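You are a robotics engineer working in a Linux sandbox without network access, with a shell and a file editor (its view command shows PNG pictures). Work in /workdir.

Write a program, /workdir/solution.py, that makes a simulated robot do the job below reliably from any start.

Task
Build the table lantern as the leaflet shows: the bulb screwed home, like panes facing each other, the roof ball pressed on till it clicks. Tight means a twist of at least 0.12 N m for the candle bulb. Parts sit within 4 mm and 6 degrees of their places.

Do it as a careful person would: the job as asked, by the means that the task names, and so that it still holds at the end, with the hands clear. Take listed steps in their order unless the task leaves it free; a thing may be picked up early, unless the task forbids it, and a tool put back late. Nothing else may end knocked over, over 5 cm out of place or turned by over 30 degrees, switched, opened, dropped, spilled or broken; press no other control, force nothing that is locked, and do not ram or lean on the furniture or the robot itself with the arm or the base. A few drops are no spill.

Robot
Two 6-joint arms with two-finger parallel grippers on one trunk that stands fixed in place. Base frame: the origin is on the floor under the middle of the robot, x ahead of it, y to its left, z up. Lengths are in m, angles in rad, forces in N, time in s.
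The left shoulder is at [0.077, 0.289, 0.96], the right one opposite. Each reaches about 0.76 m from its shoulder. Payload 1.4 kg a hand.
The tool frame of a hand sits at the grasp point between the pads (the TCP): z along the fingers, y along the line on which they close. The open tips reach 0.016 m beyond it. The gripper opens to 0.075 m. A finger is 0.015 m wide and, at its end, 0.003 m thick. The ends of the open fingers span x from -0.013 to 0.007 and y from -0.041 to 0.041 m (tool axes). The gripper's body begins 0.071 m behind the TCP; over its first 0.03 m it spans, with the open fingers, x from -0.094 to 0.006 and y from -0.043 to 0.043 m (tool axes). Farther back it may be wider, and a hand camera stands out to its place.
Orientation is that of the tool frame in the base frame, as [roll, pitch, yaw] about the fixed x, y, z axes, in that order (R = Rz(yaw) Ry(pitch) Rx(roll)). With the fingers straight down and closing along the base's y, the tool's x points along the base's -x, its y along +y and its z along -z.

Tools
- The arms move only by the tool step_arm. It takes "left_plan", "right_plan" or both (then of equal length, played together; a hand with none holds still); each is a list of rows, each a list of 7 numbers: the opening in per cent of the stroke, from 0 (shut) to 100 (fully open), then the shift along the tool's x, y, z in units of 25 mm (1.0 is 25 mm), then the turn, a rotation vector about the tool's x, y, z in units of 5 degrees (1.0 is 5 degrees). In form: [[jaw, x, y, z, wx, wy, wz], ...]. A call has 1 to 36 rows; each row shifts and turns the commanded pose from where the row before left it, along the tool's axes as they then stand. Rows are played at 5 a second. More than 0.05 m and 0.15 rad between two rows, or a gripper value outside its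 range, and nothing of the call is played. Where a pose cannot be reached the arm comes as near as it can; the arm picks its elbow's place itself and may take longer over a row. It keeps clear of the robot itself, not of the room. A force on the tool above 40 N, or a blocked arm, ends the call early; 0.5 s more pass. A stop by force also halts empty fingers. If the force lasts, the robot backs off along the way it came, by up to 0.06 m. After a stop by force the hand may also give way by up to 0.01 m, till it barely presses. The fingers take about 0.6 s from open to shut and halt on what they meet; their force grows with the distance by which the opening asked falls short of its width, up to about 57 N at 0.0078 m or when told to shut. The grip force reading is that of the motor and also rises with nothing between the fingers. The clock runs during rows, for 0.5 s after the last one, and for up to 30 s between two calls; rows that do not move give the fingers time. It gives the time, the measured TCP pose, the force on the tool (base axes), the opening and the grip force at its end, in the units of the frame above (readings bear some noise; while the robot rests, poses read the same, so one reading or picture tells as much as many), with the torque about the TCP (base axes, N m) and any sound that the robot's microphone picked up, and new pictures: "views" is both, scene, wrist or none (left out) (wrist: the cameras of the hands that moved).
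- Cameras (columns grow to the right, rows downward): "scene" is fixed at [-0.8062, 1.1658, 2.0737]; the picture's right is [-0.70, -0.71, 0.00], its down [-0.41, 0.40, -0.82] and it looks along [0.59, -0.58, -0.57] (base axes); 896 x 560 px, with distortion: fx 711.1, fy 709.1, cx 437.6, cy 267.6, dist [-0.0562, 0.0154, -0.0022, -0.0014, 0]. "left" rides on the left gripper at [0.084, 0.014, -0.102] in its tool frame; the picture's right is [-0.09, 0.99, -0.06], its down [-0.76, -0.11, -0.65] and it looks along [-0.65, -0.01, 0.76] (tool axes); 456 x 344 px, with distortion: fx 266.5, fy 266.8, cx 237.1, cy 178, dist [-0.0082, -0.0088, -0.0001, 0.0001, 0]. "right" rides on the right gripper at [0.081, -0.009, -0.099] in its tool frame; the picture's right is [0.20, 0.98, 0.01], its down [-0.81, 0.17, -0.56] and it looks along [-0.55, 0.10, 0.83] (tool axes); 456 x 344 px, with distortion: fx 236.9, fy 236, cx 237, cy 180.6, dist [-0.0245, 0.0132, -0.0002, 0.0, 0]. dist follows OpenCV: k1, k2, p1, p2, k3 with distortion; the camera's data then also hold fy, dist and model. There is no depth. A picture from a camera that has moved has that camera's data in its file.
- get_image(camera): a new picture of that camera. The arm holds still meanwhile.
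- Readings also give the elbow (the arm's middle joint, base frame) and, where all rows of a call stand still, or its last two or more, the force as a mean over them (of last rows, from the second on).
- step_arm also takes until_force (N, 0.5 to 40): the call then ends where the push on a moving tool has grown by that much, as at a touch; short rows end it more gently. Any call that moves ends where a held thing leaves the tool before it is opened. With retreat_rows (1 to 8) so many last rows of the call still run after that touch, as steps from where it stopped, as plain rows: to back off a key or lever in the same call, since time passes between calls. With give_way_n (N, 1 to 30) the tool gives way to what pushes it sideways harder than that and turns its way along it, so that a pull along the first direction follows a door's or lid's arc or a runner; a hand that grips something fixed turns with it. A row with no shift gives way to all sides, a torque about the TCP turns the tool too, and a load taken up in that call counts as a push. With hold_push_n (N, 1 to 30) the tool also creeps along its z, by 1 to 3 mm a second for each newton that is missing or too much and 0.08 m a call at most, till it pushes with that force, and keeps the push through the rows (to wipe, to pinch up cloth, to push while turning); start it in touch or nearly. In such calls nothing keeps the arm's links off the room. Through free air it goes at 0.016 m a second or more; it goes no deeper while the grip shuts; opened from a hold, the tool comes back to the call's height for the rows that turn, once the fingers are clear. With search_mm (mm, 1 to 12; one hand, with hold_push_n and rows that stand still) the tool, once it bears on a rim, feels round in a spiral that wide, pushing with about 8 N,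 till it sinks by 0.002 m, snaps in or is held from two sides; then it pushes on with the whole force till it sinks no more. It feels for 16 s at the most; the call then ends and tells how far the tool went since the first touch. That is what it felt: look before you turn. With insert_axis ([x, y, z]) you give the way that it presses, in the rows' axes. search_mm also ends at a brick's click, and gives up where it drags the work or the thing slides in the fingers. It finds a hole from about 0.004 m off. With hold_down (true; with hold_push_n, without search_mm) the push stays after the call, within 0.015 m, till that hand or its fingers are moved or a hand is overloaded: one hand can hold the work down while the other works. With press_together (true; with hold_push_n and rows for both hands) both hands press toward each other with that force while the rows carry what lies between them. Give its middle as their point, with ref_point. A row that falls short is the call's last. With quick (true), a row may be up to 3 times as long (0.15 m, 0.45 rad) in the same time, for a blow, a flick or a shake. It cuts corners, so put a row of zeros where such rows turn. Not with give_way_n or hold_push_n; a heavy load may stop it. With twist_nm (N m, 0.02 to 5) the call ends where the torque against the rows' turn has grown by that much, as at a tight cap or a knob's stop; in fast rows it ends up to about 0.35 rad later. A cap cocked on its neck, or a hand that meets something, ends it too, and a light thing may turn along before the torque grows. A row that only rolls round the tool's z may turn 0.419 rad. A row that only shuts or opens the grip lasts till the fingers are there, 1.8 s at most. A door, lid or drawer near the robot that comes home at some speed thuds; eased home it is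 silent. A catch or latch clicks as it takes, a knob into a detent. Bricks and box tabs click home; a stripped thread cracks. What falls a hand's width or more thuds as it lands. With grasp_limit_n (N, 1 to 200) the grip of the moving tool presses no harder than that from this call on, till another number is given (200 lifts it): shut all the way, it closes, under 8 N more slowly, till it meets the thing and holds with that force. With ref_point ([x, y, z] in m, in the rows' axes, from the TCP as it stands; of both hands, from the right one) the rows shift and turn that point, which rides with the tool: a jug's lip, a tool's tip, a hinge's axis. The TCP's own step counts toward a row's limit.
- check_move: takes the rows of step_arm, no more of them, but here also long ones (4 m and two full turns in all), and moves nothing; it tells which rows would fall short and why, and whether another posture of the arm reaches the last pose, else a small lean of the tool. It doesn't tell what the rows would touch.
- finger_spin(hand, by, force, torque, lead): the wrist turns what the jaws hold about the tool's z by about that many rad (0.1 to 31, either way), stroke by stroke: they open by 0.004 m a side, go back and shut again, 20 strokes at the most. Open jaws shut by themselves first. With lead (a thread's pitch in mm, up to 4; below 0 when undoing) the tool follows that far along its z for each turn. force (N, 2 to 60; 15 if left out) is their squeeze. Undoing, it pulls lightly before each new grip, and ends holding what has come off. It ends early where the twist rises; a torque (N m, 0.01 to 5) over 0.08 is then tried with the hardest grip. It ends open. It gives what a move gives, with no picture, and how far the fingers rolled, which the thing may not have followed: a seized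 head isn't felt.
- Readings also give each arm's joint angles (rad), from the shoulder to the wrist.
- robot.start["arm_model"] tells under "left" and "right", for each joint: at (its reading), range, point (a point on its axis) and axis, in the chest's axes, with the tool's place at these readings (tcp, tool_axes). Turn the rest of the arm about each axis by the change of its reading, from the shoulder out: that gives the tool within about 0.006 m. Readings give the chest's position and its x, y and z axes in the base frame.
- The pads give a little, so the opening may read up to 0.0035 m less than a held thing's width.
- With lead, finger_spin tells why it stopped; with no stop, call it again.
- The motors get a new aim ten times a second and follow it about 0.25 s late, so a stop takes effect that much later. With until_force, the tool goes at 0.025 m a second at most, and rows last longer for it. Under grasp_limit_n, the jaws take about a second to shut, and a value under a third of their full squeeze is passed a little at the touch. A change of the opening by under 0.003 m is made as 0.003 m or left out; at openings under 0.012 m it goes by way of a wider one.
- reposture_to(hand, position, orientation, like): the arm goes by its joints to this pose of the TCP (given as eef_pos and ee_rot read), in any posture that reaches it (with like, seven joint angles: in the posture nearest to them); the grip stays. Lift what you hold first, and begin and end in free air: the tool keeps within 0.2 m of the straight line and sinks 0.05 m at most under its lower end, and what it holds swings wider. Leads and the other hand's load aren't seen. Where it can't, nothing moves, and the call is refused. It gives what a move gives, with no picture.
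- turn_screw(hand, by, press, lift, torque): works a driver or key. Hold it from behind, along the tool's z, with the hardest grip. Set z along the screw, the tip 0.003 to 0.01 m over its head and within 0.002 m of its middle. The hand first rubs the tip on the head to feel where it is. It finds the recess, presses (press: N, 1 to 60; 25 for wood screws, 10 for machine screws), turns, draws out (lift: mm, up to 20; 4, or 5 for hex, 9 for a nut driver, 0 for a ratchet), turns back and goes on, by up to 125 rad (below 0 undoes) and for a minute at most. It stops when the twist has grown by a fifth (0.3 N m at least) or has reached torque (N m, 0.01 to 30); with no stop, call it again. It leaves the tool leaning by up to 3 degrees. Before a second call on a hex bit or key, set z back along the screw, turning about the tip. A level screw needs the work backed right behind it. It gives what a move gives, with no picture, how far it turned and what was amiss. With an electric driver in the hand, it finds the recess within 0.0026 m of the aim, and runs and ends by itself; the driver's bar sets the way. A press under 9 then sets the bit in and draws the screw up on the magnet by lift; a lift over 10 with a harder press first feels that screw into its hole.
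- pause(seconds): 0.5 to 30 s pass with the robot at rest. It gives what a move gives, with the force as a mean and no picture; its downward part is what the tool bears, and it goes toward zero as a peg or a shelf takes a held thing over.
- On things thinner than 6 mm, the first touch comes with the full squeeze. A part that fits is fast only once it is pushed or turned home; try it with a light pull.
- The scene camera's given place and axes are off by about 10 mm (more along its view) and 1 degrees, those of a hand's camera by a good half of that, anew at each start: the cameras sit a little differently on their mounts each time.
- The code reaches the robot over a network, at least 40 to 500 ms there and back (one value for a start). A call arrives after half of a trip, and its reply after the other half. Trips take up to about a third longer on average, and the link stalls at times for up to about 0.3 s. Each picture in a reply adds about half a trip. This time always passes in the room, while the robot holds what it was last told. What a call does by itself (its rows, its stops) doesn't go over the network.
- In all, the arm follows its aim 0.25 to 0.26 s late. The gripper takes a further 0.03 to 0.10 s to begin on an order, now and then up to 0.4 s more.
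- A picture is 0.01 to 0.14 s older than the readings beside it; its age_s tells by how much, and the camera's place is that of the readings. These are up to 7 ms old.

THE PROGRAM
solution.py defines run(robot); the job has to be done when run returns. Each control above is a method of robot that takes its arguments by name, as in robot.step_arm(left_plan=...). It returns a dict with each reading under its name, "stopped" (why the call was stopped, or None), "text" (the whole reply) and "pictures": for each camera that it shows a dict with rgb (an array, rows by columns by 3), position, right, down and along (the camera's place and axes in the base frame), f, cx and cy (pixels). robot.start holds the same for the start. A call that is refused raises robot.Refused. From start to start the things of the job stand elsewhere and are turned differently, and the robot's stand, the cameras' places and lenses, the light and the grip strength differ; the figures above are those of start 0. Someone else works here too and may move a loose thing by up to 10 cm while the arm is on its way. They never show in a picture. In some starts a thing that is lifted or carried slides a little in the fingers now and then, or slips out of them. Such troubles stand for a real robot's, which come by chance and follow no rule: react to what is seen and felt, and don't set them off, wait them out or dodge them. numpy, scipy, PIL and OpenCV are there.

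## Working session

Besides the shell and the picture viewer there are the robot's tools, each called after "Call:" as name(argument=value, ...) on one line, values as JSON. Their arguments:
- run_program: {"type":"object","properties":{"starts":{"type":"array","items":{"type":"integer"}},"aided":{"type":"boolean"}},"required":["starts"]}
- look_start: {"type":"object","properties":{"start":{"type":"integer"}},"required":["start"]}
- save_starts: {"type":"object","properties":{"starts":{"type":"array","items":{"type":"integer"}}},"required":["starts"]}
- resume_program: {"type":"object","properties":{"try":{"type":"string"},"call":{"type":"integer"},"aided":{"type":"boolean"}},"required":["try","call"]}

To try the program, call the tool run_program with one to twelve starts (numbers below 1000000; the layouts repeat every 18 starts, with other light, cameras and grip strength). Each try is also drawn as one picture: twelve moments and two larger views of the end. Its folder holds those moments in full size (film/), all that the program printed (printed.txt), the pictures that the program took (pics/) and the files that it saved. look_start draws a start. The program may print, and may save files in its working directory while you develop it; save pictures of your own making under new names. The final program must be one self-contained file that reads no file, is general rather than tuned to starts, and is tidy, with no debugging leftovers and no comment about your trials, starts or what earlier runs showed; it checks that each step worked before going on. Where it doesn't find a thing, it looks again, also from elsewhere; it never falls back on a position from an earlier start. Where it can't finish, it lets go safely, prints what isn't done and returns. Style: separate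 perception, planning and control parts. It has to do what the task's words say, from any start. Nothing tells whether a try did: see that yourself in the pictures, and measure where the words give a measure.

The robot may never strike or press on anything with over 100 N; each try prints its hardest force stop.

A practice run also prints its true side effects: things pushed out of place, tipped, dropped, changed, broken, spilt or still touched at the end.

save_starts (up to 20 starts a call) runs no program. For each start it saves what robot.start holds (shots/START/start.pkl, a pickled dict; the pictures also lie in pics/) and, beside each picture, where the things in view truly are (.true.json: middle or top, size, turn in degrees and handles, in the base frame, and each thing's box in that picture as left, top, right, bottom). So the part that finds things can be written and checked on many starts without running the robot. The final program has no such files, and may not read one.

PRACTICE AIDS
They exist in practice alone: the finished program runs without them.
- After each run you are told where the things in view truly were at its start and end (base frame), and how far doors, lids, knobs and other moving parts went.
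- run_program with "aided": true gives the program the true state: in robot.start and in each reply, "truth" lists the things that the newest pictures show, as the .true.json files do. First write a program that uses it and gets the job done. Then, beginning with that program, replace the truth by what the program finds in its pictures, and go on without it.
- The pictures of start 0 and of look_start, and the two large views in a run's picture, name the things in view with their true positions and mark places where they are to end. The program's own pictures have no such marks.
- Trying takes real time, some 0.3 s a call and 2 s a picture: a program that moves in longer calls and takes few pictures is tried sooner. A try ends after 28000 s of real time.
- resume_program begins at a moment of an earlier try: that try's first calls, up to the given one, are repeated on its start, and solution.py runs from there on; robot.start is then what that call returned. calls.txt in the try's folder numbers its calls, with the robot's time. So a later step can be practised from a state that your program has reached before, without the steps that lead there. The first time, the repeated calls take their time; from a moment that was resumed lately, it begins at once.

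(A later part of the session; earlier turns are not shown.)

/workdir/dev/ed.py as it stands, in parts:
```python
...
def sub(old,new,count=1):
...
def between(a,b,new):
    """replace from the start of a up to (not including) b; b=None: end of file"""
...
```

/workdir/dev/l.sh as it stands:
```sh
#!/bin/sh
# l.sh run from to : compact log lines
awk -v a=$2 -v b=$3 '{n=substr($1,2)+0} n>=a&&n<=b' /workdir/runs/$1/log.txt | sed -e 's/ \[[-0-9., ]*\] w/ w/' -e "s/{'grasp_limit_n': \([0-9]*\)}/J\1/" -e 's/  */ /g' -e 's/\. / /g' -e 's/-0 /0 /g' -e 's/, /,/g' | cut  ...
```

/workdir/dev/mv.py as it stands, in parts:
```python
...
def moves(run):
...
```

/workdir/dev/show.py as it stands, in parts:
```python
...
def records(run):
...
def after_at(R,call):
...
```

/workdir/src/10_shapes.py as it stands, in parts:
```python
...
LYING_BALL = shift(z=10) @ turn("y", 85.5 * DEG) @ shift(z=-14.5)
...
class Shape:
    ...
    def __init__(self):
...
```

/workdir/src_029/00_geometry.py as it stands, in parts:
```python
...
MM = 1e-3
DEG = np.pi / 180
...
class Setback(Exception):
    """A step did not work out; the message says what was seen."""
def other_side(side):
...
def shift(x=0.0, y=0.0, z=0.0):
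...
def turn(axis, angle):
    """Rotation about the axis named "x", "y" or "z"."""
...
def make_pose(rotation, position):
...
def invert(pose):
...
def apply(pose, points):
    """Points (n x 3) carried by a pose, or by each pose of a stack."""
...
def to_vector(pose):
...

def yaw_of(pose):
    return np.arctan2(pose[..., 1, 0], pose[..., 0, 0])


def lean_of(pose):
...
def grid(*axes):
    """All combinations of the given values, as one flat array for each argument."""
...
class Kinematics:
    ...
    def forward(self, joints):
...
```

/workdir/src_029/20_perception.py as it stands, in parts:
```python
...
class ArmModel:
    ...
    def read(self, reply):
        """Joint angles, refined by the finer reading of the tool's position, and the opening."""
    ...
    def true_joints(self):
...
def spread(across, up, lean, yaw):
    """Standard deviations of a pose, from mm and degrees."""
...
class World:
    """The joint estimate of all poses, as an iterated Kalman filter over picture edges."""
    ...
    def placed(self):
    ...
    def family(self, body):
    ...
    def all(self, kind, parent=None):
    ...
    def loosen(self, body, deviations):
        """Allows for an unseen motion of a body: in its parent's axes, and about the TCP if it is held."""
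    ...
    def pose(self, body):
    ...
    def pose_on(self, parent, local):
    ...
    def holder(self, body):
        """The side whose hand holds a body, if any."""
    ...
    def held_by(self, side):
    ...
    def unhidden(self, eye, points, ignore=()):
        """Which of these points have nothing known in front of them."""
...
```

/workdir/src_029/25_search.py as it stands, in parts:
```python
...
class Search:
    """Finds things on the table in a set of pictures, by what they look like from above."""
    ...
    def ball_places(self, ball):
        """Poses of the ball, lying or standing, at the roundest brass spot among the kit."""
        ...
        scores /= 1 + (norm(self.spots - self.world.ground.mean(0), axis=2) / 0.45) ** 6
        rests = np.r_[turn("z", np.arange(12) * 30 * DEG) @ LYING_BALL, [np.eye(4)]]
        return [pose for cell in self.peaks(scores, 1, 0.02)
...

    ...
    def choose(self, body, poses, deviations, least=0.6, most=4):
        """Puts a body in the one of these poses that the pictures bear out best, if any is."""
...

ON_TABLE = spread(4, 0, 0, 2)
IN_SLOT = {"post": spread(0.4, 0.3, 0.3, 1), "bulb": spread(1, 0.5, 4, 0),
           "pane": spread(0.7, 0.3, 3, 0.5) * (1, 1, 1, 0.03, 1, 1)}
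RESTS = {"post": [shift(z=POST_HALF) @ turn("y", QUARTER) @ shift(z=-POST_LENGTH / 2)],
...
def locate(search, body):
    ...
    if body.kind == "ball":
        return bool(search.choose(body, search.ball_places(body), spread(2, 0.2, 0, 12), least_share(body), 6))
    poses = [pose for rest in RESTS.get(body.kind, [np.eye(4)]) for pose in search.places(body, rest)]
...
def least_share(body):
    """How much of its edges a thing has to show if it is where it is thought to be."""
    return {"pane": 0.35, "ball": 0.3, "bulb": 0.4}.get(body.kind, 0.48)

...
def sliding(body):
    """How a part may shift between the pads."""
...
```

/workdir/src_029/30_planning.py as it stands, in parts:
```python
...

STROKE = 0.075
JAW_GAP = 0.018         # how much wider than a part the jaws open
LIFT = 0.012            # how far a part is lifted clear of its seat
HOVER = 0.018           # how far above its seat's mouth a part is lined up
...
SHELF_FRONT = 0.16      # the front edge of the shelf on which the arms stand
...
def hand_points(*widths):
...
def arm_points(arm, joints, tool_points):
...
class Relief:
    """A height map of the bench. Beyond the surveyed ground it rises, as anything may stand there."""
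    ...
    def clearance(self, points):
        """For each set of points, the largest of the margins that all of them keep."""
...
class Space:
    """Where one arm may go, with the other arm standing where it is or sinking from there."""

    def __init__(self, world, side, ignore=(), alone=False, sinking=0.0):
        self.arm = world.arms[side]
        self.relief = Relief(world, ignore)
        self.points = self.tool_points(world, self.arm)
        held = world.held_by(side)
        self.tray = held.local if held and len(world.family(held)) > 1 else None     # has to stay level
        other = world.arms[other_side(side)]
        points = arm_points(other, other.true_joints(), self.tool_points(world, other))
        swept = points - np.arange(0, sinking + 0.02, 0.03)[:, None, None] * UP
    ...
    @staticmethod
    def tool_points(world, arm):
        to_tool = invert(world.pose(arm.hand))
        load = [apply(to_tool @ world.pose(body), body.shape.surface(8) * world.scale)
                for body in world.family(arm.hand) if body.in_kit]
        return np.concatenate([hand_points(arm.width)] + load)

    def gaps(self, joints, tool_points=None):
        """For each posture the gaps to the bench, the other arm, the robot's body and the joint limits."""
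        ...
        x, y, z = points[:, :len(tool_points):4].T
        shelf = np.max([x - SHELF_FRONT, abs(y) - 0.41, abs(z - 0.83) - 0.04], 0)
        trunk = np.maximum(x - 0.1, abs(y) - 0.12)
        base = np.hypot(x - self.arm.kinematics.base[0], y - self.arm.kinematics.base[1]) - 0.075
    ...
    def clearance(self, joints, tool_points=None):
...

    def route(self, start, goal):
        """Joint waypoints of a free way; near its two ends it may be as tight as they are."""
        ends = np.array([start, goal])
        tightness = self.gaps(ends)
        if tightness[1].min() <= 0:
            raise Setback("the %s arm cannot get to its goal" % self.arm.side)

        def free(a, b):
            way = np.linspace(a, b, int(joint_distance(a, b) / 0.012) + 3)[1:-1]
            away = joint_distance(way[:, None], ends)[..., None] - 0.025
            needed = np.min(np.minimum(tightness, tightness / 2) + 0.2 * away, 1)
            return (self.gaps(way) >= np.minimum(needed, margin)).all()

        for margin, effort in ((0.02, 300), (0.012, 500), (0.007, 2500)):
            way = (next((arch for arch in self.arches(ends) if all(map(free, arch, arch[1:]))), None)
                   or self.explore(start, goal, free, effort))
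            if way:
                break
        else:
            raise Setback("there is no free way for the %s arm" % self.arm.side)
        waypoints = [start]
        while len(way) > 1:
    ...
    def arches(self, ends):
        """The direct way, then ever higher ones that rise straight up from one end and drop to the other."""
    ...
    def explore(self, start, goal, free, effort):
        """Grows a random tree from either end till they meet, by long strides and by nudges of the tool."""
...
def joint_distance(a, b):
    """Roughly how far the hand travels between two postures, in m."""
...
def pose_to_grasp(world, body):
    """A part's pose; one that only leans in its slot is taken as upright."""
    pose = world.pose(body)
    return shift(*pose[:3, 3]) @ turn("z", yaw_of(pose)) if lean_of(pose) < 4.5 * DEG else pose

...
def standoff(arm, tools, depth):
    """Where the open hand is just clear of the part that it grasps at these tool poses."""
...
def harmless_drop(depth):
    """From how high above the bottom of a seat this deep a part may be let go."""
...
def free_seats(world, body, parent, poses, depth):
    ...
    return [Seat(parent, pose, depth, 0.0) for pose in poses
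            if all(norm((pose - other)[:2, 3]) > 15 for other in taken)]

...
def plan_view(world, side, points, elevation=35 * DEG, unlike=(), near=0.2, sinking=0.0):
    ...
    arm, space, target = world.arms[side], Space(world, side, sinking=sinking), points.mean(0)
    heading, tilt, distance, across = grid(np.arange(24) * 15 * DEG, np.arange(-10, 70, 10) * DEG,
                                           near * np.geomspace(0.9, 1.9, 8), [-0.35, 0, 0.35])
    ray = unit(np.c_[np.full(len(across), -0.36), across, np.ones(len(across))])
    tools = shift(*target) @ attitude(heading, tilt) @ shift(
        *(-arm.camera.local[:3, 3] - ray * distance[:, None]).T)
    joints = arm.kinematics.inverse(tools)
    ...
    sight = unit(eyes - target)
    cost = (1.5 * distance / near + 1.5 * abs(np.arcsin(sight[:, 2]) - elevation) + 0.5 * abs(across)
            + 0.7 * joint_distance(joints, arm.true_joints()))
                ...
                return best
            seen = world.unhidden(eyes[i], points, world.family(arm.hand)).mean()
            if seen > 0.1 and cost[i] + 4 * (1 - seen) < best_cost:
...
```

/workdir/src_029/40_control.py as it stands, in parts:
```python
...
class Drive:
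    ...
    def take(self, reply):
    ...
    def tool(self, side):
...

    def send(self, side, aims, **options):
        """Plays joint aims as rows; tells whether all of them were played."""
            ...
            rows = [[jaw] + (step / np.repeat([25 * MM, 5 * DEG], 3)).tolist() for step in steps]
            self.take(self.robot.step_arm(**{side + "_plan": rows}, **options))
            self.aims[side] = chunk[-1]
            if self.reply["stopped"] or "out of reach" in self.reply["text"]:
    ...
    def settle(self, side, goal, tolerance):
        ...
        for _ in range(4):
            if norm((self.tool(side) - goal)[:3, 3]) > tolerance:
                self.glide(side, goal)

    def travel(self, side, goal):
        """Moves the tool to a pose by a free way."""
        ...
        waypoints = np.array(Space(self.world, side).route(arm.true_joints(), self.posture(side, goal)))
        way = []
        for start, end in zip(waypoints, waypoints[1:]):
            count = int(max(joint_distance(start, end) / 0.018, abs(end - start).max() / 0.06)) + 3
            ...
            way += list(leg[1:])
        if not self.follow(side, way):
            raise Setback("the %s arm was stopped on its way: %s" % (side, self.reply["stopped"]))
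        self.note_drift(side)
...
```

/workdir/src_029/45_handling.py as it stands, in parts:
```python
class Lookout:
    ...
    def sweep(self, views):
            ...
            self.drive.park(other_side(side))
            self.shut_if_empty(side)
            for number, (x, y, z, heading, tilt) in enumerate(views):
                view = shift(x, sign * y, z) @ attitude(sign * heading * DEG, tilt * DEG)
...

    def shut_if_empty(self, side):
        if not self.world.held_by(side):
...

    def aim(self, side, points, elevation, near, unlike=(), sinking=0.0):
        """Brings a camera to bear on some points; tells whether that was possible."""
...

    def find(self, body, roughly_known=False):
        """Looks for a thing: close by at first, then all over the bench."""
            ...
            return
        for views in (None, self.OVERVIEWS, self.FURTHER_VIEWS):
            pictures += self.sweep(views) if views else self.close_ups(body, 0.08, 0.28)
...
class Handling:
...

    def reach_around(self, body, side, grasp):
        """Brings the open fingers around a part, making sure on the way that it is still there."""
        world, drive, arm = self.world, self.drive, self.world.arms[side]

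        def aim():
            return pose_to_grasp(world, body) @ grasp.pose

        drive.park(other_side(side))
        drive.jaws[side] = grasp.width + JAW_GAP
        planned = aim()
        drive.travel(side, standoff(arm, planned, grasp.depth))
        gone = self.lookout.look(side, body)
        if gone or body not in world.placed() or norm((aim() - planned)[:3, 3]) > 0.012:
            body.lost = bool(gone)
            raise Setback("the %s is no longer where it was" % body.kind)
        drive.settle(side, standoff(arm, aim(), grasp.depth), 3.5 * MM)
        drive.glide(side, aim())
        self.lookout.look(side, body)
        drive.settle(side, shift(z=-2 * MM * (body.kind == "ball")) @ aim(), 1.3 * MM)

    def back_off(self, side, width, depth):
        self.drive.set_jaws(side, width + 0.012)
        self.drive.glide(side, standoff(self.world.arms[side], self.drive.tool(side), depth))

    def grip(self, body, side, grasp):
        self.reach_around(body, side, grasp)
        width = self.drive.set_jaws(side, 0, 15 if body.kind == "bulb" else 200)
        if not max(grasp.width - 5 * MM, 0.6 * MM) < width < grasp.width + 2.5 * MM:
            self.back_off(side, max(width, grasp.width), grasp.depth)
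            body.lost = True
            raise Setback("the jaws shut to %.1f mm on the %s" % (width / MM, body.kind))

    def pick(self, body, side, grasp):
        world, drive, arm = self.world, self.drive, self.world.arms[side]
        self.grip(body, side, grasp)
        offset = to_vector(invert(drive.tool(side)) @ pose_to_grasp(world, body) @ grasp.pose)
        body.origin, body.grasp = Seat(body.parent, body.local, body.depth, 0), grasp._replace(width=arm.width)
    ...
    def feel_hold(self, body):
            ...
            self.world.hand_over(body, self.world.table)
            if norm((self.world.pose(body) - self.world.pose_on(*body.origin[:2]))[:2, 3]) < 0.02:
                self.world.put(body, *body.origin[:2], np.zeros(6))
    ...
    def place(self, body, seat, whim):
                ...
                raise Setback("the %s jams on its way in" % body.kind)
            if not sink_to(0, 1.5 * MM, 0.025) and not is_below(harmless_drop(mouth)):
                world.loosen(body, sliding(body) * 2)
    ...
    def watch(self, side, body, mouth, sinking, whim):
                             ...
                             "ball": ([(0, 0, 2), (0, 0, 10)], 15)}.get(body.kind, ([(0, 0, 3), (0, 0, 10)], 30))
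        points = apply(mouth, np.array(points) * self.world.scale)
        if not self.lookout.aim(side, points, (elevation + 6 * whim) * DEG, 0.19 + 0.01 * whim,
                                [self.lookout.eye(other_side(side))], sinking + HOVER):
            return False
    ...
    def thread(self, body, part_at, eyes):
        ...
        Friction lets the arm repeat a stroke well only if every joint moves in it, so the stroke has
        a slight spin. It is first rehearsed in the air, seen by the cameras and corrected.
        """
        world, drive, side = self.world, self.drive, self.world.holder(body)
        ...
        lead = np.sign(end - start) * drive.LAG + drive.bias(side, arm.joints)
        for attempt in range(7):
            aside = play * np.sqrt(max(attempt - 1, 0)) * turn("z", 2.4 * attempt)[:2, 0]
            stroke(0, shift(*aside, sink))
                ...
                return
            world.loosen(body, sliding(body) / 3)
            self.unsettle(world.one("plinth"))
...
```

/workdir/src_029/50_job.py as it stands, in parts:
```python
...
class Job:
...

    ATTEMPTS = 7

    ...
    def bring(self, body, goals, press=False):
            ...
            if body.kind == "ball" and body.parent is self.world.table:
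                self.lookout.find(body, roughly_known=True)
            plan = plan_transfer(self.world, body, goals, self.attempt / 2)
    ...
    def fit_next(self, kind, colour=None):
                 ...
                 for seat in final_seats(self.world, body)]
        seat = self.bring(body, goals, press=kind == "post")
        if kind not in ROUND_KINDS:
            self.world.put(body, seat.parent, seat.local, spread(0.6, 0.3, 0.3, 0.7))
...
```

```bash
cd /workdir/dev && grep -h "SITS.*False\|SITS ball" ../runs/029_*/log.txt | sed 's/  */ /g' | cut -c1-150; python pokes.py '029_start3[25]' pane;  python pokes.py '029_start[12][79]' pane; python pokes.py '029_start2[79]' post;  python pokes.py '029_start3[05]' post
```

```text
[578] SITS ball True [ 1.5 0.1 1. 0.2 -1.8 -0.1] TRUTH [0.32, -0.049, 0.965] est-true [-3. 7. -3.] yaw 105.0 tilt 0
[574] SITS ball True [-0.3 0.3 1.7 0.3 -2. -0. ] TRUTH [0.329, -0.024, 0.979] est-true [ 9. -2. -5.] yaw 179.0 tilt 0
[385] SITS pane False [ 2.3 -1.3 13.4 -0.5 0.5 1.2] TRUTH [0.338, 0.024, 0.851] est-true [-8. -7. -1.] yaw 2.0 tilt 1
[612] SITS ball True [-0.2 0.2 2. -0.3 -1.2 0.8] TRUTH [0.341, -0.029, 0.97] est-true [-8. -7. -1.] yaw 160.0 tilt 0
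[68] SITS plinth False [-1.1 0.9 0. -0. 0. 0. ] TRUTH [0.404, 0.108, 0.767] est-true [ 6. -6. -3.] yaw -154.0 tilt 0
[639] SITS ball True [ 0. 3.2 0.6 1.2 0. -0.1] TRUTH [0.495, -0.152, 0.745] est-true [-0. -6. -7.] yaw -106.0 tilt 85
[683] SITS ball False [ 1.1 5.6 -3. 9. -1.5 -1.5] TRUTH [0.62, -0.238, 0.745] est-true [-220. 326. 217.] yaw 15.0 tilt 85
[785] SITS ball True [-0. 1.2 -0.3 -0.1 -0. 0. ] TRUTH [0.545, -0.214, 0.745] est-true [-0. -5. -8.] yaw 15.0 tilt 85
[921] SITS ball True [ 0. 2.6 0.1 0.1 0. -0. ] TRUTH [0.252, 0.024, 0.745] est-true [ 1. -5. -3.] yaw -164.0 tilt 85
[481] SITS pane False [-0.9 -0.6 6.2 0.2 -0.3 -0.5] TRUTH [0.36, 0.06, 0.817] est-true [-17. -0. 10.] yaw 97.0 tilt 0
[644] SITS ball True [ 0.5 -0.5 1.5 -0.2 -1.7 0.3] TRUTH [0.408, 0.066, 0.947] est-true [-16. 1. 1.] yaw 132.0 tilt 0
[642] SITS ball True [ 0. -1.4 0.1 0. 0. -0. ] TRUTH [0.39, 0.14, 0.758] est-true [-2. 7. -2.] yaw 156.0 tilt 86
[680] SITS ball True [ 1.2 -2.4 1.7 -1.7 -1.6 1.2] TRUTH [0.397, -0.086, 0.961] est-true [ 6. 6. -2.] yaw 153.0 tilt 0
[528] SITS ball True [-0. 0.3 -0.5 -0. -0. 0. ] TRUTH [0.449, -0.188, 0.752] est-true [ 3. -3. -6.] yaw 165.0 tilt 85
[576] SITS ball True [ 1.2 0.1 1.4 0.4 -1.9 -0.8] TRUTH [0.325, -0.047, 0.979] est-true [ 8. -3. -4.] yaw -153.0 tilt 0
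[837] SITS ball False [ 3.4 -6. 1.1 -1.4 -1.8 -0.4] TRUTH [0.358, -0.21, 0.753] est-true [-27. 234. 204.] yaw -119.0 tilt 85
[563] SITS roof False [ 4.1 -0.6 1.3 -0. -0. -1.5] TRUTH [0.299, -0.018, 0.94] est-true [ 7. 4. -0.] yaw -2.0 tilt 0
[647] SITS ball False [-8.3 4.7 1.4 -0.4 1.2 -0.3] TRUTH [0.291, -0.029, 0.98] est-true [ 8. 7. -1.] yaw -89.0 tilt 0
[699] SITS ball True [ 1.5 0.6 -0.4 -0.2 -1.3 -1.7] TRUTH [0.299, -0.016, 0.981] est-true [ 5. 5. -4.] yaw -149.0 tilt 0
[550] SITS ball True [ 0. 2.6 0.5 0.1 -0. -0. ] TRUTH [0.44, -0.192, 0.751] est-true [ -4. -14. -3.] yaw -166.0 tilt 85
[591] SITS ball True [ 2.3 2.1 2.6 1. -0.8 0.8] TRUTH [0.315, -0.053, 0.95] est-true [ 1. -8. -1.] yaw -78.0 tilt 0
start32 (1.9 -0.6 -5)* (-2.6 0.7 -7)* (-2.6 0.0 -7)* (2.8 1.6 -0) (3.1 1.1 -1) (1.7 1.8 1) (2.9 1.0 0) (1.9 2.1 1) (2.7 0.9 -1) (3.0 1.7 1) (2.9 2.2 0) (2.9 1.6 1) (2.0 1.2 1) (0.7 1.1 -5)* (-1.1 -1.2 -5)*
start35 (-3.0 2.8 1) (-2.9 2.2 1) (-2.4 2.5 1) (0.6 0.9 -6)*
start19 (-1.2 0.8 -6)* (-3.4 -1.6 -0) (-3.2 -0.6 -0) (-3.2 0.1 0) (-1.7 -1.2 -6)* (-2.2 -0.4 -6)* (0.5 -0.1 -6)*
start27 (-2.7 1.3 -8)* (0.4 0.8 -7)* (-0.9 -0.8 -8)* (1.8 -0.6 -1) (1.6 -0.2 1) (2.6 -0.6 -1) (2.5 -1.0 -1) (0.8 -1.2 1) (-0.1 -0.3 -6)*
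start29 (-0.2 0.9 -5)* (0.6 0.4 -1) (-0.5 0.1 0) (0.1 -1.2 -0) (-1.2 -0.4 -0) (-1.0 -0.7 0) (1.7 -0.2 -7)* (1.5 0.0 0) (-1.0 -0.4 -4)* (0.9 0.9 -6)*
start27 (-1.3 1.2 -1) (-0.5 0.7 -2) (-0.3 -0.1 -6)* (0.3 -0.3 -6)* (-0.5 -0.8 -5)* (-1.9 -0.3 -1) (-3.2 0.2 0) (-0.3 -0.4 -5)*
start29 (-0.6 -0.3 -6)* (2.3 -0.5 -1) (1.1 -0.5 -1) (1.5 -0.5 -1) (0.9 -0.6 -1) (-0.5 0.3 -5)* (1.8 0.1 0) (-0.2 0.0 -6)* (-1.7 6.0 0) (0.6 0.1 -2) (0.7 0.9 -0) (-1.1 0.7 2) (0.7 1.2 -0) (0.1 0.2 -2) (0.1 -0.6 2) (-2.4 3.0 0) (0.1 0.5 -1) (-0.4 0.4 -1) (-0.4 0.2 -6)*
start30 (0.1 -0.7 -8)* (3.8 -0.4 -0) (1.1 0.8 -1) (1.0 -1.1 -1) (0.0 0.4 -7)* (-0.5 -0.8 -7)* (-1.3 -2.9 0) (-0.2 0.4 -6)*
start35 (-0.5 -0.3 -5)* (2.5 0.1 -0) (0.6 0.3 -6)* (-1.6 1.7 0) (-0.5 0.1 -2) (-1.8 1.4 -0) (-0.2 -0.8 -5)* (-0.2 0.4 -5)*
```

```bash
cd /workdir/dev && W=420 ./l.sh 029_start33 120 128 | grep -v "look"; python - <<'E'
from mv import *
for m in moves('029_start33'):
    if 121<=m[0]<=126: print(m[0],np.delete(m[3]['left_joint angles'],2),m[4]['left'])
w=World(pickle.load(open('/workdir/shots/0/start.pkl','rb')));a=w.arms['left'];print(a.kinematics.low,a.kinematics.high)
E
sed -n '/^class Arm/,/^class World/p' ../src/20_perception.py
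```

```text
[121]  l 5 t363 [255.9 131.5 868.3] [0.0,1.9,0.2] w54.1 0.0
[122]  l 5 t365 [256.4 130.2 868.6] [0.3,0.0,-1.7] w54.1 0.1
[123]  l 8 t367 [254.4 131.9 812.9] [1.2,1.0,2.7] w54.1 0.0 !!left hand out of reach,approached as far as the arm can: row 7 (row 7: the arm would meet the robot's body; short by 0.009 m and 0.0 rad)
[125]  l 5 t369 [254.3 132.4 811.3] [0.4,0.1,0.7] w54.1 0.1 !!left hand out of reach,approached as far as the arm can: row 4 (row 4: the arm would meet the robot's body; short by 0.003 m and 0.0 rad)
[126]  l 5 t371 [254.3 132.4 811.3] [-0.3,1.1,1.7] w54.1 0.0
[127]  l 5 t373 [254.3 132.4 811.2] [1.2,1.2,1.1] w54.1 0.1
[128]  l 5 t374 [256 130.8 808 ] [-0.5,0.9,1.1] w54.1 0.0
[128] grasp err [ 1.4 -3 -4 0.6 0.2 -0.1] TRUTH [0.257,0.133,0.796] est-true [1 5 0.] yaw 92.0 tilt 0
121 [ 0.88  0.1   2.19  0.86  1.59 -1.2 ] [ 0.88  0.1   2.18  0.86  1.59 -1.2 ]
122 [ 0.89  0.1   2.19  0.85  1.59 -1.2 ] [ 0.89  0.1   2.17  0.85  1.6  -1.19]
123 [ 0.89  0.23  2.3   0.62  1.59 -1.19] [ 0.89  0.09  2.17  0.85  1.6  -1.18]
125 [ 0.89  0.23  2.3   0.61  1.6  -1.19] [ 0.89  0.23  2.3   0.62  1.59 -1.19]
126 [ 0.89  0.23  2.3   0.61  1.6  -1.19] [ 0.89  0.23  2.3   0.61  1.6  -1.19]
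[-2.58 -1.54  0.03 -1.54  0.03 -2.06] [3.02 2.06 3.05 1.54 3.11 2.06]
class ArmModel:
    """An arm's readings and what is known of their errors: offset, sag and backlash per joint."""

    SPREAD = np.array([[1.4, 0.8, 0.8, 3.0, 1.7, 2.4],
                       [0.0, 0.6, 0.6, 2.5, 2.0, 2.0],
                       [0.13, 0.05, 0.05, 0.1, 0.13, 0.16]]) * DEG

    def __init__(self, world, side, start):
        self.kinematics = Kinematics(start["arm_model"][side], np.round(start["chest position"], 3))
        self.errors = np.array([np.zeros(6), [0, 1.5, 0.1, 5, 3.5, 2], np.zeros(6)]) * DEG
        self.slots = world.new_slots(self.SPREAD.ravel())
        self.hand = world.add("hand", None, np.eye(4), spread(0.2, 0.2, 0.03, 0.03))
        self.fingers = [world.add(kind, self.hand, np.eye(4), spread(0.1, 0.1, 0.05, 0.05))
                        for kind in ("finger+", "finger-")]
        data = start["pictures"][side]
        camera = make_pose(np.c_[data["right"], data["down"], data["along"]], data["position"])
        tool = make_pose(Rotation.from_euler("xyz", start[side + "_ee_rot"]).as_matrix(),
                         start[side + "_eef_pos"])
        self.camera = world.add("camera", self.hand, invert(tool) @ camera, spread(5, 9, 0.4, 0.4))
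        self.side, self.joints, self.levers, self.width = side, np.zeros(6), np.zeros(6), 0.0

    def read(self, reply):
        """Joint angles, refined by the finer reading of the tool's position, and the opening."""
        joints = np.delete(reply[self.side + "_joint angles"], 2)
        position = self.kinematics.forward(joints)[:3, 3]
        jacobian = self.kinematics.jacobian(joints, position)[:3]
        miss = reply[self.side + "_eef_pos"] - position
        joints += np.linalg.solve(jacobian.T @ jacobian + 0.1 * np.eye(6), jacobian.T @ miss)
        return joints, reply[self.side + "_gripper_width"]

    def levers_at(self, joints):
        middle = apply(self.kinematics.forward(joints), [(-0.04, 0, -0.11)])[0]
        return -self.kinematics.jacobian(joints, middle)[2]

    def true_joints(self):
        return self.joints + self.errors[0] + self.errors[1] * self.levers + self.errors[2]

    def reading_for(self, true_joints):
        levers = self.levers_at(true_joints - self.errors[0])
        return true_joints - self.errors[0] - self.errors[1] * levers - self.errors[2]

    def room(self, true_joints):
        return self.kinematics.room(true_joints - self.errors[0])


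def spread(across, up, lean, yaw):
    """Standard deviations of a pose, from mm and degrees."""
    return np.array([across * MM, across * MM, up * MM, lean * DEG, lean * DEG, yaw * DEG])


Marks = namedtuple("Marks", "body points steps weights")
Match = namedtuple("Match", "share amount")


class World:
```

```bash
cd /workdir/dev && python - <<'E'
from show import *
R=records('029_start33');w=after_at(R,124)[0];a=w.arms['left']
for q in (a.joints,a.true_joints()):
    P=apply(a.kinematics.forward(q),hand_points(a.width));x,y,z=P.T
    s=np.max([x-SHELF_FRONT,abs(y)-0.41,abs(z-0.83)-0.04],0);i=s.argmin();print(s[i],P[i]*1e3,hand_points(a.width)[i]*1e3,np.hypot(x-a.kinematics.base[0],y-a.kinematics.base[1]).min())
E
grep -h "robot's body\|other arm" ../runs/02[5-9]*/log.txt | grep -v SETB | cut -c1-60 | head
```

```text
0.004368990970156611 [164.37  76.18 874.33] [-91.33 -50.83 -64.  ] 0.20596587516842904
0.008312338647454648 [168.31  80.84 875.82] [-91.33 -50.83 -64.  ] 0.20092489090528426
[91]    . l 8  t278 [221.7 165.5 818.7] [-1.1, 0.4, 2.7] [-0
[424]    . l 33  t1150 [ 309.4 -206.4 1069.6] [1.9, -3.4, 2.
[123]    . l 8  t367 [254.4 131.9 812.9] [1.2, 1.0, 2.7] [0.
[125]    . l 5  t369 [254.3 132.4 811.3] [0.4, 0.1, 0.7] [-0
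```

View /workdir/runs/029_start33/film/03_227s.png

```text
The path /workdir/runs/029_start33/film/03_227s.png does not exist. Please provide a valid path.
```

```bash
cd /workdir/dev && grep "robot's body\|other arm" ../runs/02[5-9]*/log.txt | grep -v SETB | sed 's/\[[-0-9., ]*\] w.*!!left hand out of reach, approached as far as the arm can//' | cut -c1-260 | head -2; python - <<'E'
from show import *
from mv import moves
import subprocess
for l in subprocess.getoutput("grep \"robot's body\" ../runs/028*/log.txt").split('\n'):
    n=l.split('/')[2];c=int(l.split('[')[1].split(']')[0]);R=records(n);w=World(R[0][1]);a=w.arms['left'];r=[m for m in moves(n) if m[0]==c][0][3];q,wd=a.read(r)
    P=apply(a.kinematics.forward(q),hand_points(wd));x,y,z=P.T
    s=np.max([x-SHELF_FRONT,abs(y)-0.41,abs(z-0.83)-0.04],0);i=s.argmin();print(n,c,s[i],P[i]*1e3,hand_points(wd)[i]*1e3,q)
E
```

```text
../runs/028_start0/log.txt:[91]    . l 8  t278 [221.7 165.5 818.7] [-1.1, 0.4, 2.7] : row 5 (row 5: the arm would meet the robot's body; short by 0.004 m and 0.0 rad)
../runs/028_start8/log.txt:[424]    . l 33  t1150 [ 309.4 -206.4 1069.6] [1.9, -3.4, 2.1] : row 22 (row 22: the arm would meet the other arm; short by 0.009 m and 0.017 rad)
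028_start0 91 0.004019969675746443 [164.02  64.87 873.  ] [-94.  -49.1 -72. ] [ 0.93  0.2   2.34  0.69  1.7  -0.69]
```

View /workdir/start0/pics/000_scene.png

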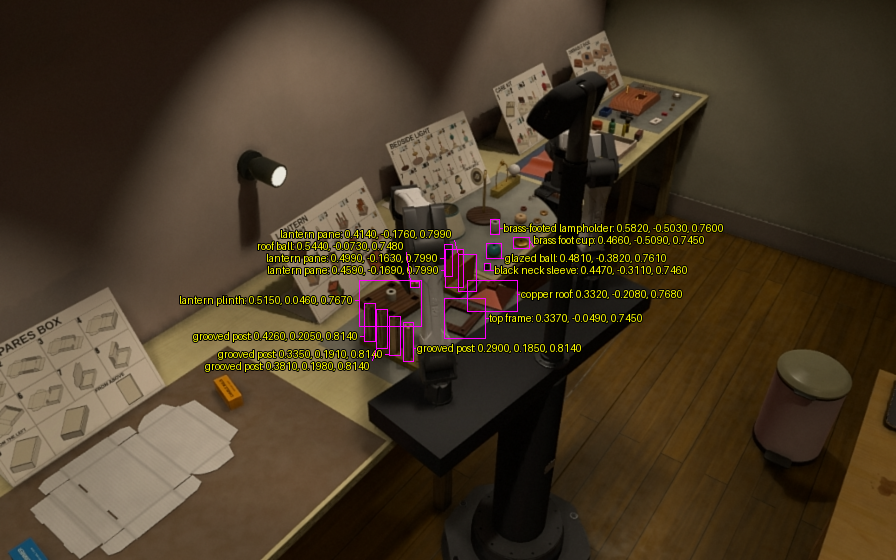

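```bash
cd /workdir/dev && python - <<'E'
from ed import *
# --- planning
sub('''abs(z - 0.83) - 0.04], 0)
''','''abs(z - 0.83) - 0.04], 0) - 0.01
''')
sub('''    def __init__(self, world, side, ignore=(), alone=False, sinking=0.0):
        self.arm = world.arms[side]
        self.relief = Relief(world, ignore)
        self.points = self.tool_points(world, self.arm)
        held = world.held_by(side)
''','''    def __init__(self, world, side, ignore=(), alone=False, sinking=0.0, opening=SHUT):
        self.arm, self.relief, held = world.arms[side], Relief(world, ignore), world.held_by(side)
        self.opening = self.arm.width if held else opening
        self.points = self.tool_points(world, self.arm, self.opening)
''')
sub('''        points = arm_points(other, other.true_joints(), self.tool_points(world, other))''',
'''        points = arm_points(other, other.true_joints(), self.tool_points(world, other, other.width))''')
sub('''    def tool_points(world, arm):
''','''    def tool_points(world, arm, opening):
''')
sub("[hand_points(arm.width)] + load","[hand_points(*{arm.width, opening})] + load")
between('''    def route(self, start, goal):''','''        waypoints = [start]''','''    def route(self, start, goal):
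        """Joint waypoints of a free way; near its two ends it may be as tight as they are."""
        ends = np.array([start, goal])
        tightness = self.gaps(ends)
        if tightness[1].min() <= 0 and self.clearance(ends[1:], hand_points(self.opening)) <= 0:
            raise Setback("the %s arm cannot get to its goal" % self.arm.side)

        def free(a, b):
            way = np.linspace(a, b, int(joint_distance(a, b) / 0.01) + 3)[1:]
            away = joint_distance(way[:, None], ends)[..., None] - slack
            needed = np.min(np.minimum(tightness, 0.6 * tightness) + 0.2 * away, 1)
            return (self.gaps(way) >= np.minimum(needed, margin)).all()

        for margin, slack, effort in ((0.02, 0, 100), (0.02, 0.01, 300), (0.012, 0.02, 500), (0.007, 0.03, 2500)):
            way = (next((arch for arch in self.arches(ends) if all(map(free, arch, arch[1:]))), None)
                   or self.explore(start, goal, free, effort))
            if way:
                break
        else:
            raise Setback("there is no free way for the %s arm" % self.arm.side)
''')
sub('''STROKE = 0.075
''','''STROKE = 0.075
SHUT = 0.004            # the opening at which empty jaws travel
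''')
sub('''            seen = world.unhidden(eyes[i], points, world.family(arm.hand)).mean()''',
'''            seen = world.unhidden(eyes[i], points, world.family(arm.hand) + [world.held_by(other_side(side))]).mean()''')
# --- control
between('''    def travel(self, side, goal):''','''        way = []
        for start, end in zip(waypoints''','''    def travel(self, side, goal, opening=SHUT):
        """Moves the tool to a pose by a free way; empty jaws take on the opening meanwhile."""
        arm, space = self.world.arms[side], Space(self.world, side, opening=opening)
        waypoints = np.array(space.route(arm.true_joints(), self.posture(side, goal)))
''')
sub('''        if not self.follow(side, way):
            raise Setback("the %s arm was stopped''','''        narrower = self.jaws[side]
        if not self.world.held_by(side):
            narrower, self.jaws[side] = min(narrower, opening), opening
        if not self.follow(side, way, first_jaws=narrower):
            raise Setback("the %s arm was stopped''')
between('''    def send(self, side, aims, **options):''','''            self.take(self.robot.step_arm''','''    def send(self, side, aims, first_jaws=None, **options):
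        """Plays joint aims as rows, the first half with first_jaws; tells whether all were played."""
        arm = self.world.arms[side]
        if not np.isfinite(aims).all():
            raise Setback("the %s arm is at the end of its reach" % side)
        aims = np.clip(aims, arm.kinematics.low + 0.005, arm.kinematics.high - 0.005)
        jaws = np.full(len(aims), self.jaws[side], float)
        if first_jaws is not None:
            jaws[:len(aims) // 2] = first_jaws
        for chunk in np.array_split(np.arange(len(aims)), (len(aims) - 1) // 36 + 1):
            poses = arm.kinematics.forward(np.r_[[self.aims[side]], aims[chunk]])
            steps = np.array([to_vector(step) for step in invert(poses[:-1]) @ poses[1:]])
            rows = np.c_[np.clip(100 * jaws[chunk] / STROKE, 0, 100), steps / spread(25, 25, 5, 5)].tolist()
''')
sub("self.aims[side] = chunk[-1]","self.aims[side] = aims[chunk[-1]]")
between('''    def shut_if_empty(self, side):''','''    def aim(self, side''','')
sub('''            self.shut_if_empty(side)
            for number''','''            for number''')
sub('''        self.shut_if_empty(side)
''','')
between('''    def reach_around(self, body, side, grasp):''','''    def grip(self''','''    def reach_around(self, body, side, grasp):
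        """Brings the open fingers around a part, making sure on the way that it is still there."""
        world, drive, arm = self.world, self.drive, self.world.arms[side]

        def aim():
            return pose_to_grasp(world, body) @ grasp.pose

        def entry():
            """The aim, centred on the part even if that leans."""
            return make_pose(aim()[:3, :3], (world.pose(body) @ grasp.pose)[:3, 3])

        drive.park(other_side(side))
        planned = entry()
        drive.travel(side, standoff(arm, planned, grasp.depth), grasp.width + JAW_GAP)
        gone = self.lookout.look(side, body)
        if gone or body not in world.placed() or distance(entry(), planned) > 0.014:
            body.lost = bool(gone)
            raise Setback("the %s is no longer where it was" % body.kind)
        drive.settle(side, standoff(arm, entry(), grasp.depth), 3.5 * MM)
        clear = drive.tool(side)
        try:
            drive.glide(side, entry())
            self.lookout.look(side, body)
            if distance(drive.tool(side), entry()) > 0.012 + grasp.depth / 4:
                raise Setback("the fingers do not get around the %s" % body.kind)
            drive.settle(side, shift(z=-2 * MM * (body.kind == "ball")) @ aim(), 1.3 * MM)
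        except Setback:
            drive.glide(side, clear)
            self.unsettle(body)
            raise

    def back_off(self, side, width, depth):
        self.drive.set_jaws(side, width + 0.012)
        self.drive.glide(side, standoff(self.world.arms[side], self.drive.tool(side), depth))

''')
sub("if norm((self.tool(side) - goal)[:3, 3]) > tolerance:","if distance(self.tool(side), goal) > tolerance:")
sub('''def yaw_of(pose):''','''def distance(a, b):
    return norm((a - b)[..., :3, 3], axis=-1)


def distance_across(a, b):
    """How far two poses are apart, seen from above."""
    return norm((a - b)[..., :2, 3], axis=-1)


def yaw_of(pose):''')
sub("norm((self.world.pose(body) - self.world.pose_on(*body.origin[:2]))[:2, 3]) < 0.02","distance_across(self.world.pose(body), self.world.pose_on(*body.origin[:2])) < 0.02")
sub("all(norm((pose - other)[:2, 3]) > 15 for other in taken)","all(distance_across(pose, other) > 15 for other in taken)")
sub("if lean_of(pose) < 4.5 * DEG else pose","if lean_of(pose) < 8 * DEG else pose")
sub('''    heading, tilt, distance, across = grid(np.arange(24) * 15 * DEG, np.arange(-10, 70, 10) * DEG,
                                           near''','''    heading, tilt, away, across = grid(np.arange(24) * 15 * DEG, np.arange(-10, 70, 10) * DEG,
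                                       near''')
sub("ray * distance[:, None]","ray * away[:, None]")
sub("1.5 * distance / near","1.5 * away / near")
E
grep -n "distance\b" ../src/*.py | grep -v "distance(" | head; cat ed.py; grep -h "grasp err" ../runs/029_*/log.txt | grep -o "tilt [0-9]*$" | sort | uniq -c
```

```text
import glob
def sub(old,new,count=1):
    hits=[f for f in sorted(glob.glob('/workdir/src/*.py')) if old in open(f).read()]
    assert hits,('not found',old[:70])
    n=sum(open(f).read().count(old) for f in hits);assert n==count,(n,old[:70])
    for f in hits:
        s=open(f).read();open(f,'w').write(s.replace(old,new))
def between(a,b,new):
    """replace from the start of a up to (not including) b; b=None: end of file"""
    hits=[f for f in sorted(glob.glob('/workdir/src/*.py')) if a in open(f).read()];assert len(hits)==1,(hits,a)
    s=open(hits[0]).read();assert s.count(a)==1,a;i=s.index(a);j=s.index(b,i+len(a)) if b else len(s);open(hits[0],'w').write(s[:i]+new+s[j:])
    154 tilt 0
      1 tilt 1
     42 tilt 3
      1 tilt 4
      3 tilt 5
     16 tilt 85
      3 tilt 86
```

```bash
cd /workdir/dev && python - <<'E'
from ed import *
between('''    def find(self, body, roughly_known=False):''','''        for views in (None''','''    def examine(self, ball):
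        """Sees from close by which way the ball points."""
        for _ in range(2):
            ball.lost = True
            search = Search(self.world, self.close_ups(ball, 0.015, 0.17))
            if search.pictures and search.choose(ball, search.ball_places(ball), ROLLING, 0.56):
                return
            self.find(ball)
        raise Setback("it is not clear which way the ball points")

    def find(self, body):
        """Looks for a thing: close by at first, then all over the bench."""
        body.lost, pictures = True, []
''')
sub("self.lookout.find(body, roughly_known=True)","self.lookout.examine(body)")
sub("search.ball_places(body), spread(2, 0.2, 0, 12), least_share(body), 6)","search.ball_places(body), ROLLING, 0.3, 6)")
sub('''ON_TABLE = spread(4, 0, 0, 2)
''','''ON_TABLE = spread(4, 0, 0, 2)
ROLLING = spread(2.5, 0.2, 0, 10)
''')
sub('''turn("z", np.arange(12) * 30 * DEG) @ LYING_BALL''','''turn("z", np.arange(18) * 20 * DEG) @ LYING_BALL''')
sub('''{"pane": 0.35, "ball": 0.3, "bulb": 0.4}''','''{"pane": 0.35, "bulb": 0.4}''')
between('''            if not sink_to(0, 1.5 * MM, 0.025) and''','''        except Setback:
            if world.holder''','''            for cameras in (eyes[:1], eyes):
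                sink_to(0, 1.5 * MM, 0.025)
                world.loosen(body, sliding(body) * len(cameras) / 2)
                for eye in cameras:
                    self.lookout.look(eye, body)
                centred = not seat.depth or distance_across(world.pose(body), part_at(0)) < (5 + whim / 2) * MM
                if centred and is_below(harmless_drop(mouth) + whim * MM / 2):
                    return
            raise Setback("the %s does not go all the way down" % body.kind)
''')
between('''        points = apply(mouth, np.array(points) * self.world.scale)''','''                                [self.lookout.eye(other''','''        points = np.concatenate(apply(np.array([mouth, self.world.pose(body)]), np.array(points) * self.world.scale))
        if not self.lookout.aim(side, points, (elevation + 10 * np.sin(whim)) * DEG, 0.19 + 0.02 * (whim % 3),
''')
between('''        for attempt in range(7):
            aside''','''            world.loosen(body, sliding(body) / 3)''','''        trim = np.zeros(2)
        for attempt in range(9):
            aside = play * np.sqrt(max(attempt - 1, 0)) * turn("z", 2.4 * attempt)[:2, 0]
            stroke(0, shift(*aside + trim, sink))
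            for eye in eyes:
                self.lookout.look(eye, body)
            lead += (way(spin, [0], shift(*aside + trim, sink))[0] - arm.joints) * max(0.8 / (attempt + 1), 0.3)
            stroke(-sink, shift(*aside + trim))
            *miss, height = (world.pose(body) - part_at(0))[:3, 3]
            if height < -0.55 * sink:
                return
            trim += 0.65 * np.clip(aside - miss, -3 * MM, 3 * MM)
''')
sub('''It is first rehearsed in the air, seen by the cameras and corrected.
''','''It is first rehearsed in the air, seen by the cameras and corrected; where it
        then lands on the rim, the next one is trimmed by the miss.
''')
sub("ATTEMPTS = 7","ATTEMPTS = 10")
sub('''        seat = self.bring(body, goals, press=kind == "post")
''','''        if self.world.holder(body) and self.attempt % 3 == 2:
            self.put_away(body)
        seat = self.bring(body, goals, press=kind == "post")
''')
E
python t17.py; echo; cat dry.py t10.py
```

```text
0 1 68 0.94/0.45 n3 | 1 1 -0 0.90/0.56 n3 | 2 1 135 0.93/0.42 n2 | 3 1 90 0.91/0.47 n2 | 4 1 143 0.89/0.40 n3 | 5 1 144 0.95/0.47 n3 | 6 1 144 0.90/0.43 n3 | 7 1 -90 0.87/0.42 n2 | 8 1 -57 0.66/0.39 n2 | 9 1 -91 0.94/0.44 n3 | 10 1 -69 0.92/0.42 n3 | 11 1 -8 0.93/0.46 n4 | 12 1 138 0.82/0.42 n3 | 13 1 -76 0.91/0.39 n3 | 14 1 -142 0.97/0.42 n3 | 15 1 84 0.70/0.41 n3 | 16 1 -33 0.91/0.33 n3 | 17 1 3 0.90/0.39 n3 | 18 1 -1 0.52/0.59 n1 | 20 1 -19 0.57/0.62 n1 | 21 1 -91 0.89/0.33 n3 | 22 1 -91 0.89/0.48 n2 | 23 1 157 0.86/0.43 n3 | 24 1 163 0.86/0.40 n2 | 25 1 61 0.91/0.42 n3 | 26 1 67 0.89/0.46 n2 | 27 1 -90 0.95/0.51 n3 | 28 1 61 0.89/0.51 n1 | 30 1 -141 0.92/0.43 n3 | 31 1 -13 0.76/0.42 n3 | 32 1 -62 0.83/0.47 n2 | 
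"""offline dry run of the whole job on saved worlds: python dry.py [j4=deg] layouts..."""
from sv import *
import traceback
class Mock:
    class Refused(Exception): pass
    def __init__(s,w,start):
        s.start=start;s.k={h:w.arms[h].kinematics for h in SIDES};s.q={h:w.arms[h].joints.copy() for h in SIDES}
        s.T={h:s.k[h].forward(s.q[h]) for h in SIDES};s.w={h:0.004 for h in SIDES};s.t=0;s.expect=0.032;s.tw=0;s.calls=0
    def step_arm(s,**k):
        s.calls+=1
        for h in SIDES:
            for row in k.get(h+'_plan',[]):
                v=np.array(row[1:])*np.repeat([.025,5*DEG],3);assert norm(v[:3])<=.05 and norm(v[3:])<=.15,row
                s.T[h]=s.T[h]@from_vector(v);s.w[h]=row[0]*.00075 or s.expect;s.t+=.2
                a=s.k[h].inverse(s.T[h]);s.q[h]=np.clip(s.q[h],a-Drive.LAG,a+Drive.LAG)
        s.t+=1;s.tw+='twist_nm' in k
        r=dict(stopped='torque' if 'twist_nm' in k and s.tw>5 else None,text='heard: snap' if job.world.one('ball').seated and any(r[0]==0 for h in SIDES for r in k.get(h+'_plan',[])) else '',t=s.t)
        if r['stopped']: s.T={h:s.k[h].forward(s.q[h]) if h+'_plan' in k else s.T[h] for h in SIDES}
        for h in SIDES: r.update({h+'_joint angles':np.insert(s.q[h],2,0),h+'_eef_pos':s.k[h].forward(s.q[h])[:3,3],h+'_gripper_width':s.w[h],h+'_ft_force':[0,0,30],h+'_wrist_torque':[0,0,0]})
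        return r
OUT=[]
def tl(T): return round((np.pi-lean_of(T))/DEG)
def look(self,side,*f,**k): self.picture=None;M.t+=1;M.calls+=1;return []
Lookout.look=look;Drive.hoist=lambda s,side,g:s.glide(side,g,0.04);Lookout.survey=lambda s:None;Drive.bias=lambda s,side,j,push=0:s.drift[side]
def locate(*a): return True
def find(self,b,roughly_known=False): OUT.append('views%d'%len(self.close_ups(b,0.015,0.17)))
Lookout.find=find
_grip=Handling.grip
def grip(self,b,side,g,*a):
    M.expect=g.width-MM;OUT.append('%s%s%d'%(b.kind[:2],side[0].upper(),tl(self.world.pose(b)@g.pose)));return _grip(self,b,side,g,*a)
Handling.grip=grip
def sits(self,b,seat,eyes):
    self.world.put(b,seat.parent,seat.local,np.zeros(6));OUT[-1]+='>'+seat.parent.kind[:2];return True
Handling.sits=sits
_watch=Handling.watch
def watch(self,*a):
    r=_watch(self,*a)
    OUT[-1]+='(%d)'%(100*norm(self.lookout.eye(a[0])-a[2][:3,3])) if r else '(BLIND)';return r
Handling.watch=watch
_route=Space.route
def route(self,a,b):
    try: return _route(self,a,b)
    except Setback: pickle.dump((dump_world(job.world),self.arm.side,a,b),open('fail_route.pkl','wb'));print('  gaps',self.gaps(np.array([a,b]))*1e3,vec(self.arm.kinematics.forward(b)) if np.isfinite(b).all() else None,b);raise
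Space.route=route
Job.ATTEMPTS=4
_pt=plan_transfer
def plan_transfer(w,b,*a):
    try: return _pt(w,b,*a)
    except Setback: pickle.dump(dump_world(w),open('fail_plan.pkl','wb'));raise
import lib;lib.plan_transfer=plan_transfer
def inspect(self,p):
    n=M.calls;_inspect(self,p);OUT.append('i%d'%(M.calls-n)) if M.calls>n else 0;p.grooves=np.array([0,0,9.,9])
_inspect=Lookout.inspect;Lookout.inspect=inspect
if os.environ.get('V'):
    _pv=plan_view
    def plan_view(w,side,pts,*a):
        T=_pv(w,side,pts,*a);e=(T@w.arms[side].camera.local)[:3,3]-pts.mean(0);o=w.pose(w.arms[other_side(side)].camera)[:3,3]-pts.mean(0)
        print(side,vec(T)[:3],tl(T),'dist %.2f elev %.0f az %.0f other az %.0f'%(norm(e),np.arcsin(unit(e)[2])/DEG,np.arctan2(e[1],e[0])/DEG,np.arctan2(o[1],o[0])/DEG),pts.mean(0),Space(w,side).gaps(w.arms[side].kinematics.inverse(T)[None])*1e3);return T
    import lib;lib.plan_view=plan_view
j4=None
for a in sys.argv[1:]:
    if '=' in a: j4=float(a[3:]);continue
    s=int(a);w=world_of(s);st=pickle.load(open(f'/workdir/dev/worlds/s{s}.pkl','rb'));t0=time.time()
    for b in w.bodies:
        b.depth=19 if b.parent and 'rack' in b.parent.kind else 0
    if j4 is not None:
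        for arm in w.arms.values(): arm.errors[0][3]=j4*DEG
    w.note_ground(w.one('ball'));M=Mock(w,st);job=Job(M);job.world.__dict__.update(w.__dict__);job.drive.aims={h:w.arms[h].joints for h in SIDES}
    OUT.clear()
    try: job.run()
    except Exception: traceback.print_exc()
    print(s,'%.0fs sim %d calls %d'%(time.time()-t0,M.t,M.calls),*OUT,flush=True)
from sv import *
LOG=[]
_fit=Search.fit
def fit(self,bodies,*a,**k):
    m=_fit(self,bodies,*a,**k)
    if bodies[0].kind=='pane rack': LOG.append('%.2f'%m[0])
    return m
Search.fit=fit
def L(): 
    s=' '.join(LOG);LOG.clear();return s
for s in sys.argv[1:]:
    t0=time.time()
    if s.isdigit():
        st,w,P,T=survey_pics(int(s));P=[P[i] for i in (2,3,9,10,8,15,13,6,4,11,5,12,7,14,0,1)]
    else:
        R=records(s);w=World(R[0][1]);P=[at(R,r[0])[1] for r in R[1:11]];P=[p for a in zip(P[:5],P[5:]) for p in a];T=list({(t['name'],*t['centre'][:2]):t for r in R[1:11] for t in r[1]['truth'] if 'centre' in t}.values())
    S=Search(w,P)
    for p in S.each(P[:4]): w.try_fit(p,w.arms[p.side].fingers)
    lay_out_kit(w);ok=find_large_things(S);l=L();refine_kit(S);L()
    ball=w.one('ball');locate(S,ball)
    tp=np.array([t['centre'] for t in T if t['name']=='lantern pane']);e=[]
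    for b in w.all('pane'):
        c=w.pose_on(b,shift(z=58))[:3,3];e.append((c-tp[norm(tp-c,axis=1).argmin()])@w.pose(b.parent)[:3,0]*1e3)
    print(s,ok,'%.0fs'%(time.time()-t0),np.round(e),[(turn_to_grooves(w,b),round(yaw_of(b.local)/QUARTER)%4,round(groove_certainty(b).min(),1))[1:] for b in w.all("post")],"%.2f"%S.fit([b for b in w.bodies if b.in_kit]).share,ball.lost)
    if s.isdigit(): pickle.dump(dump_world(w),open(f'/workdir/dev/worlds/w{s}.pkl','wb'))
```

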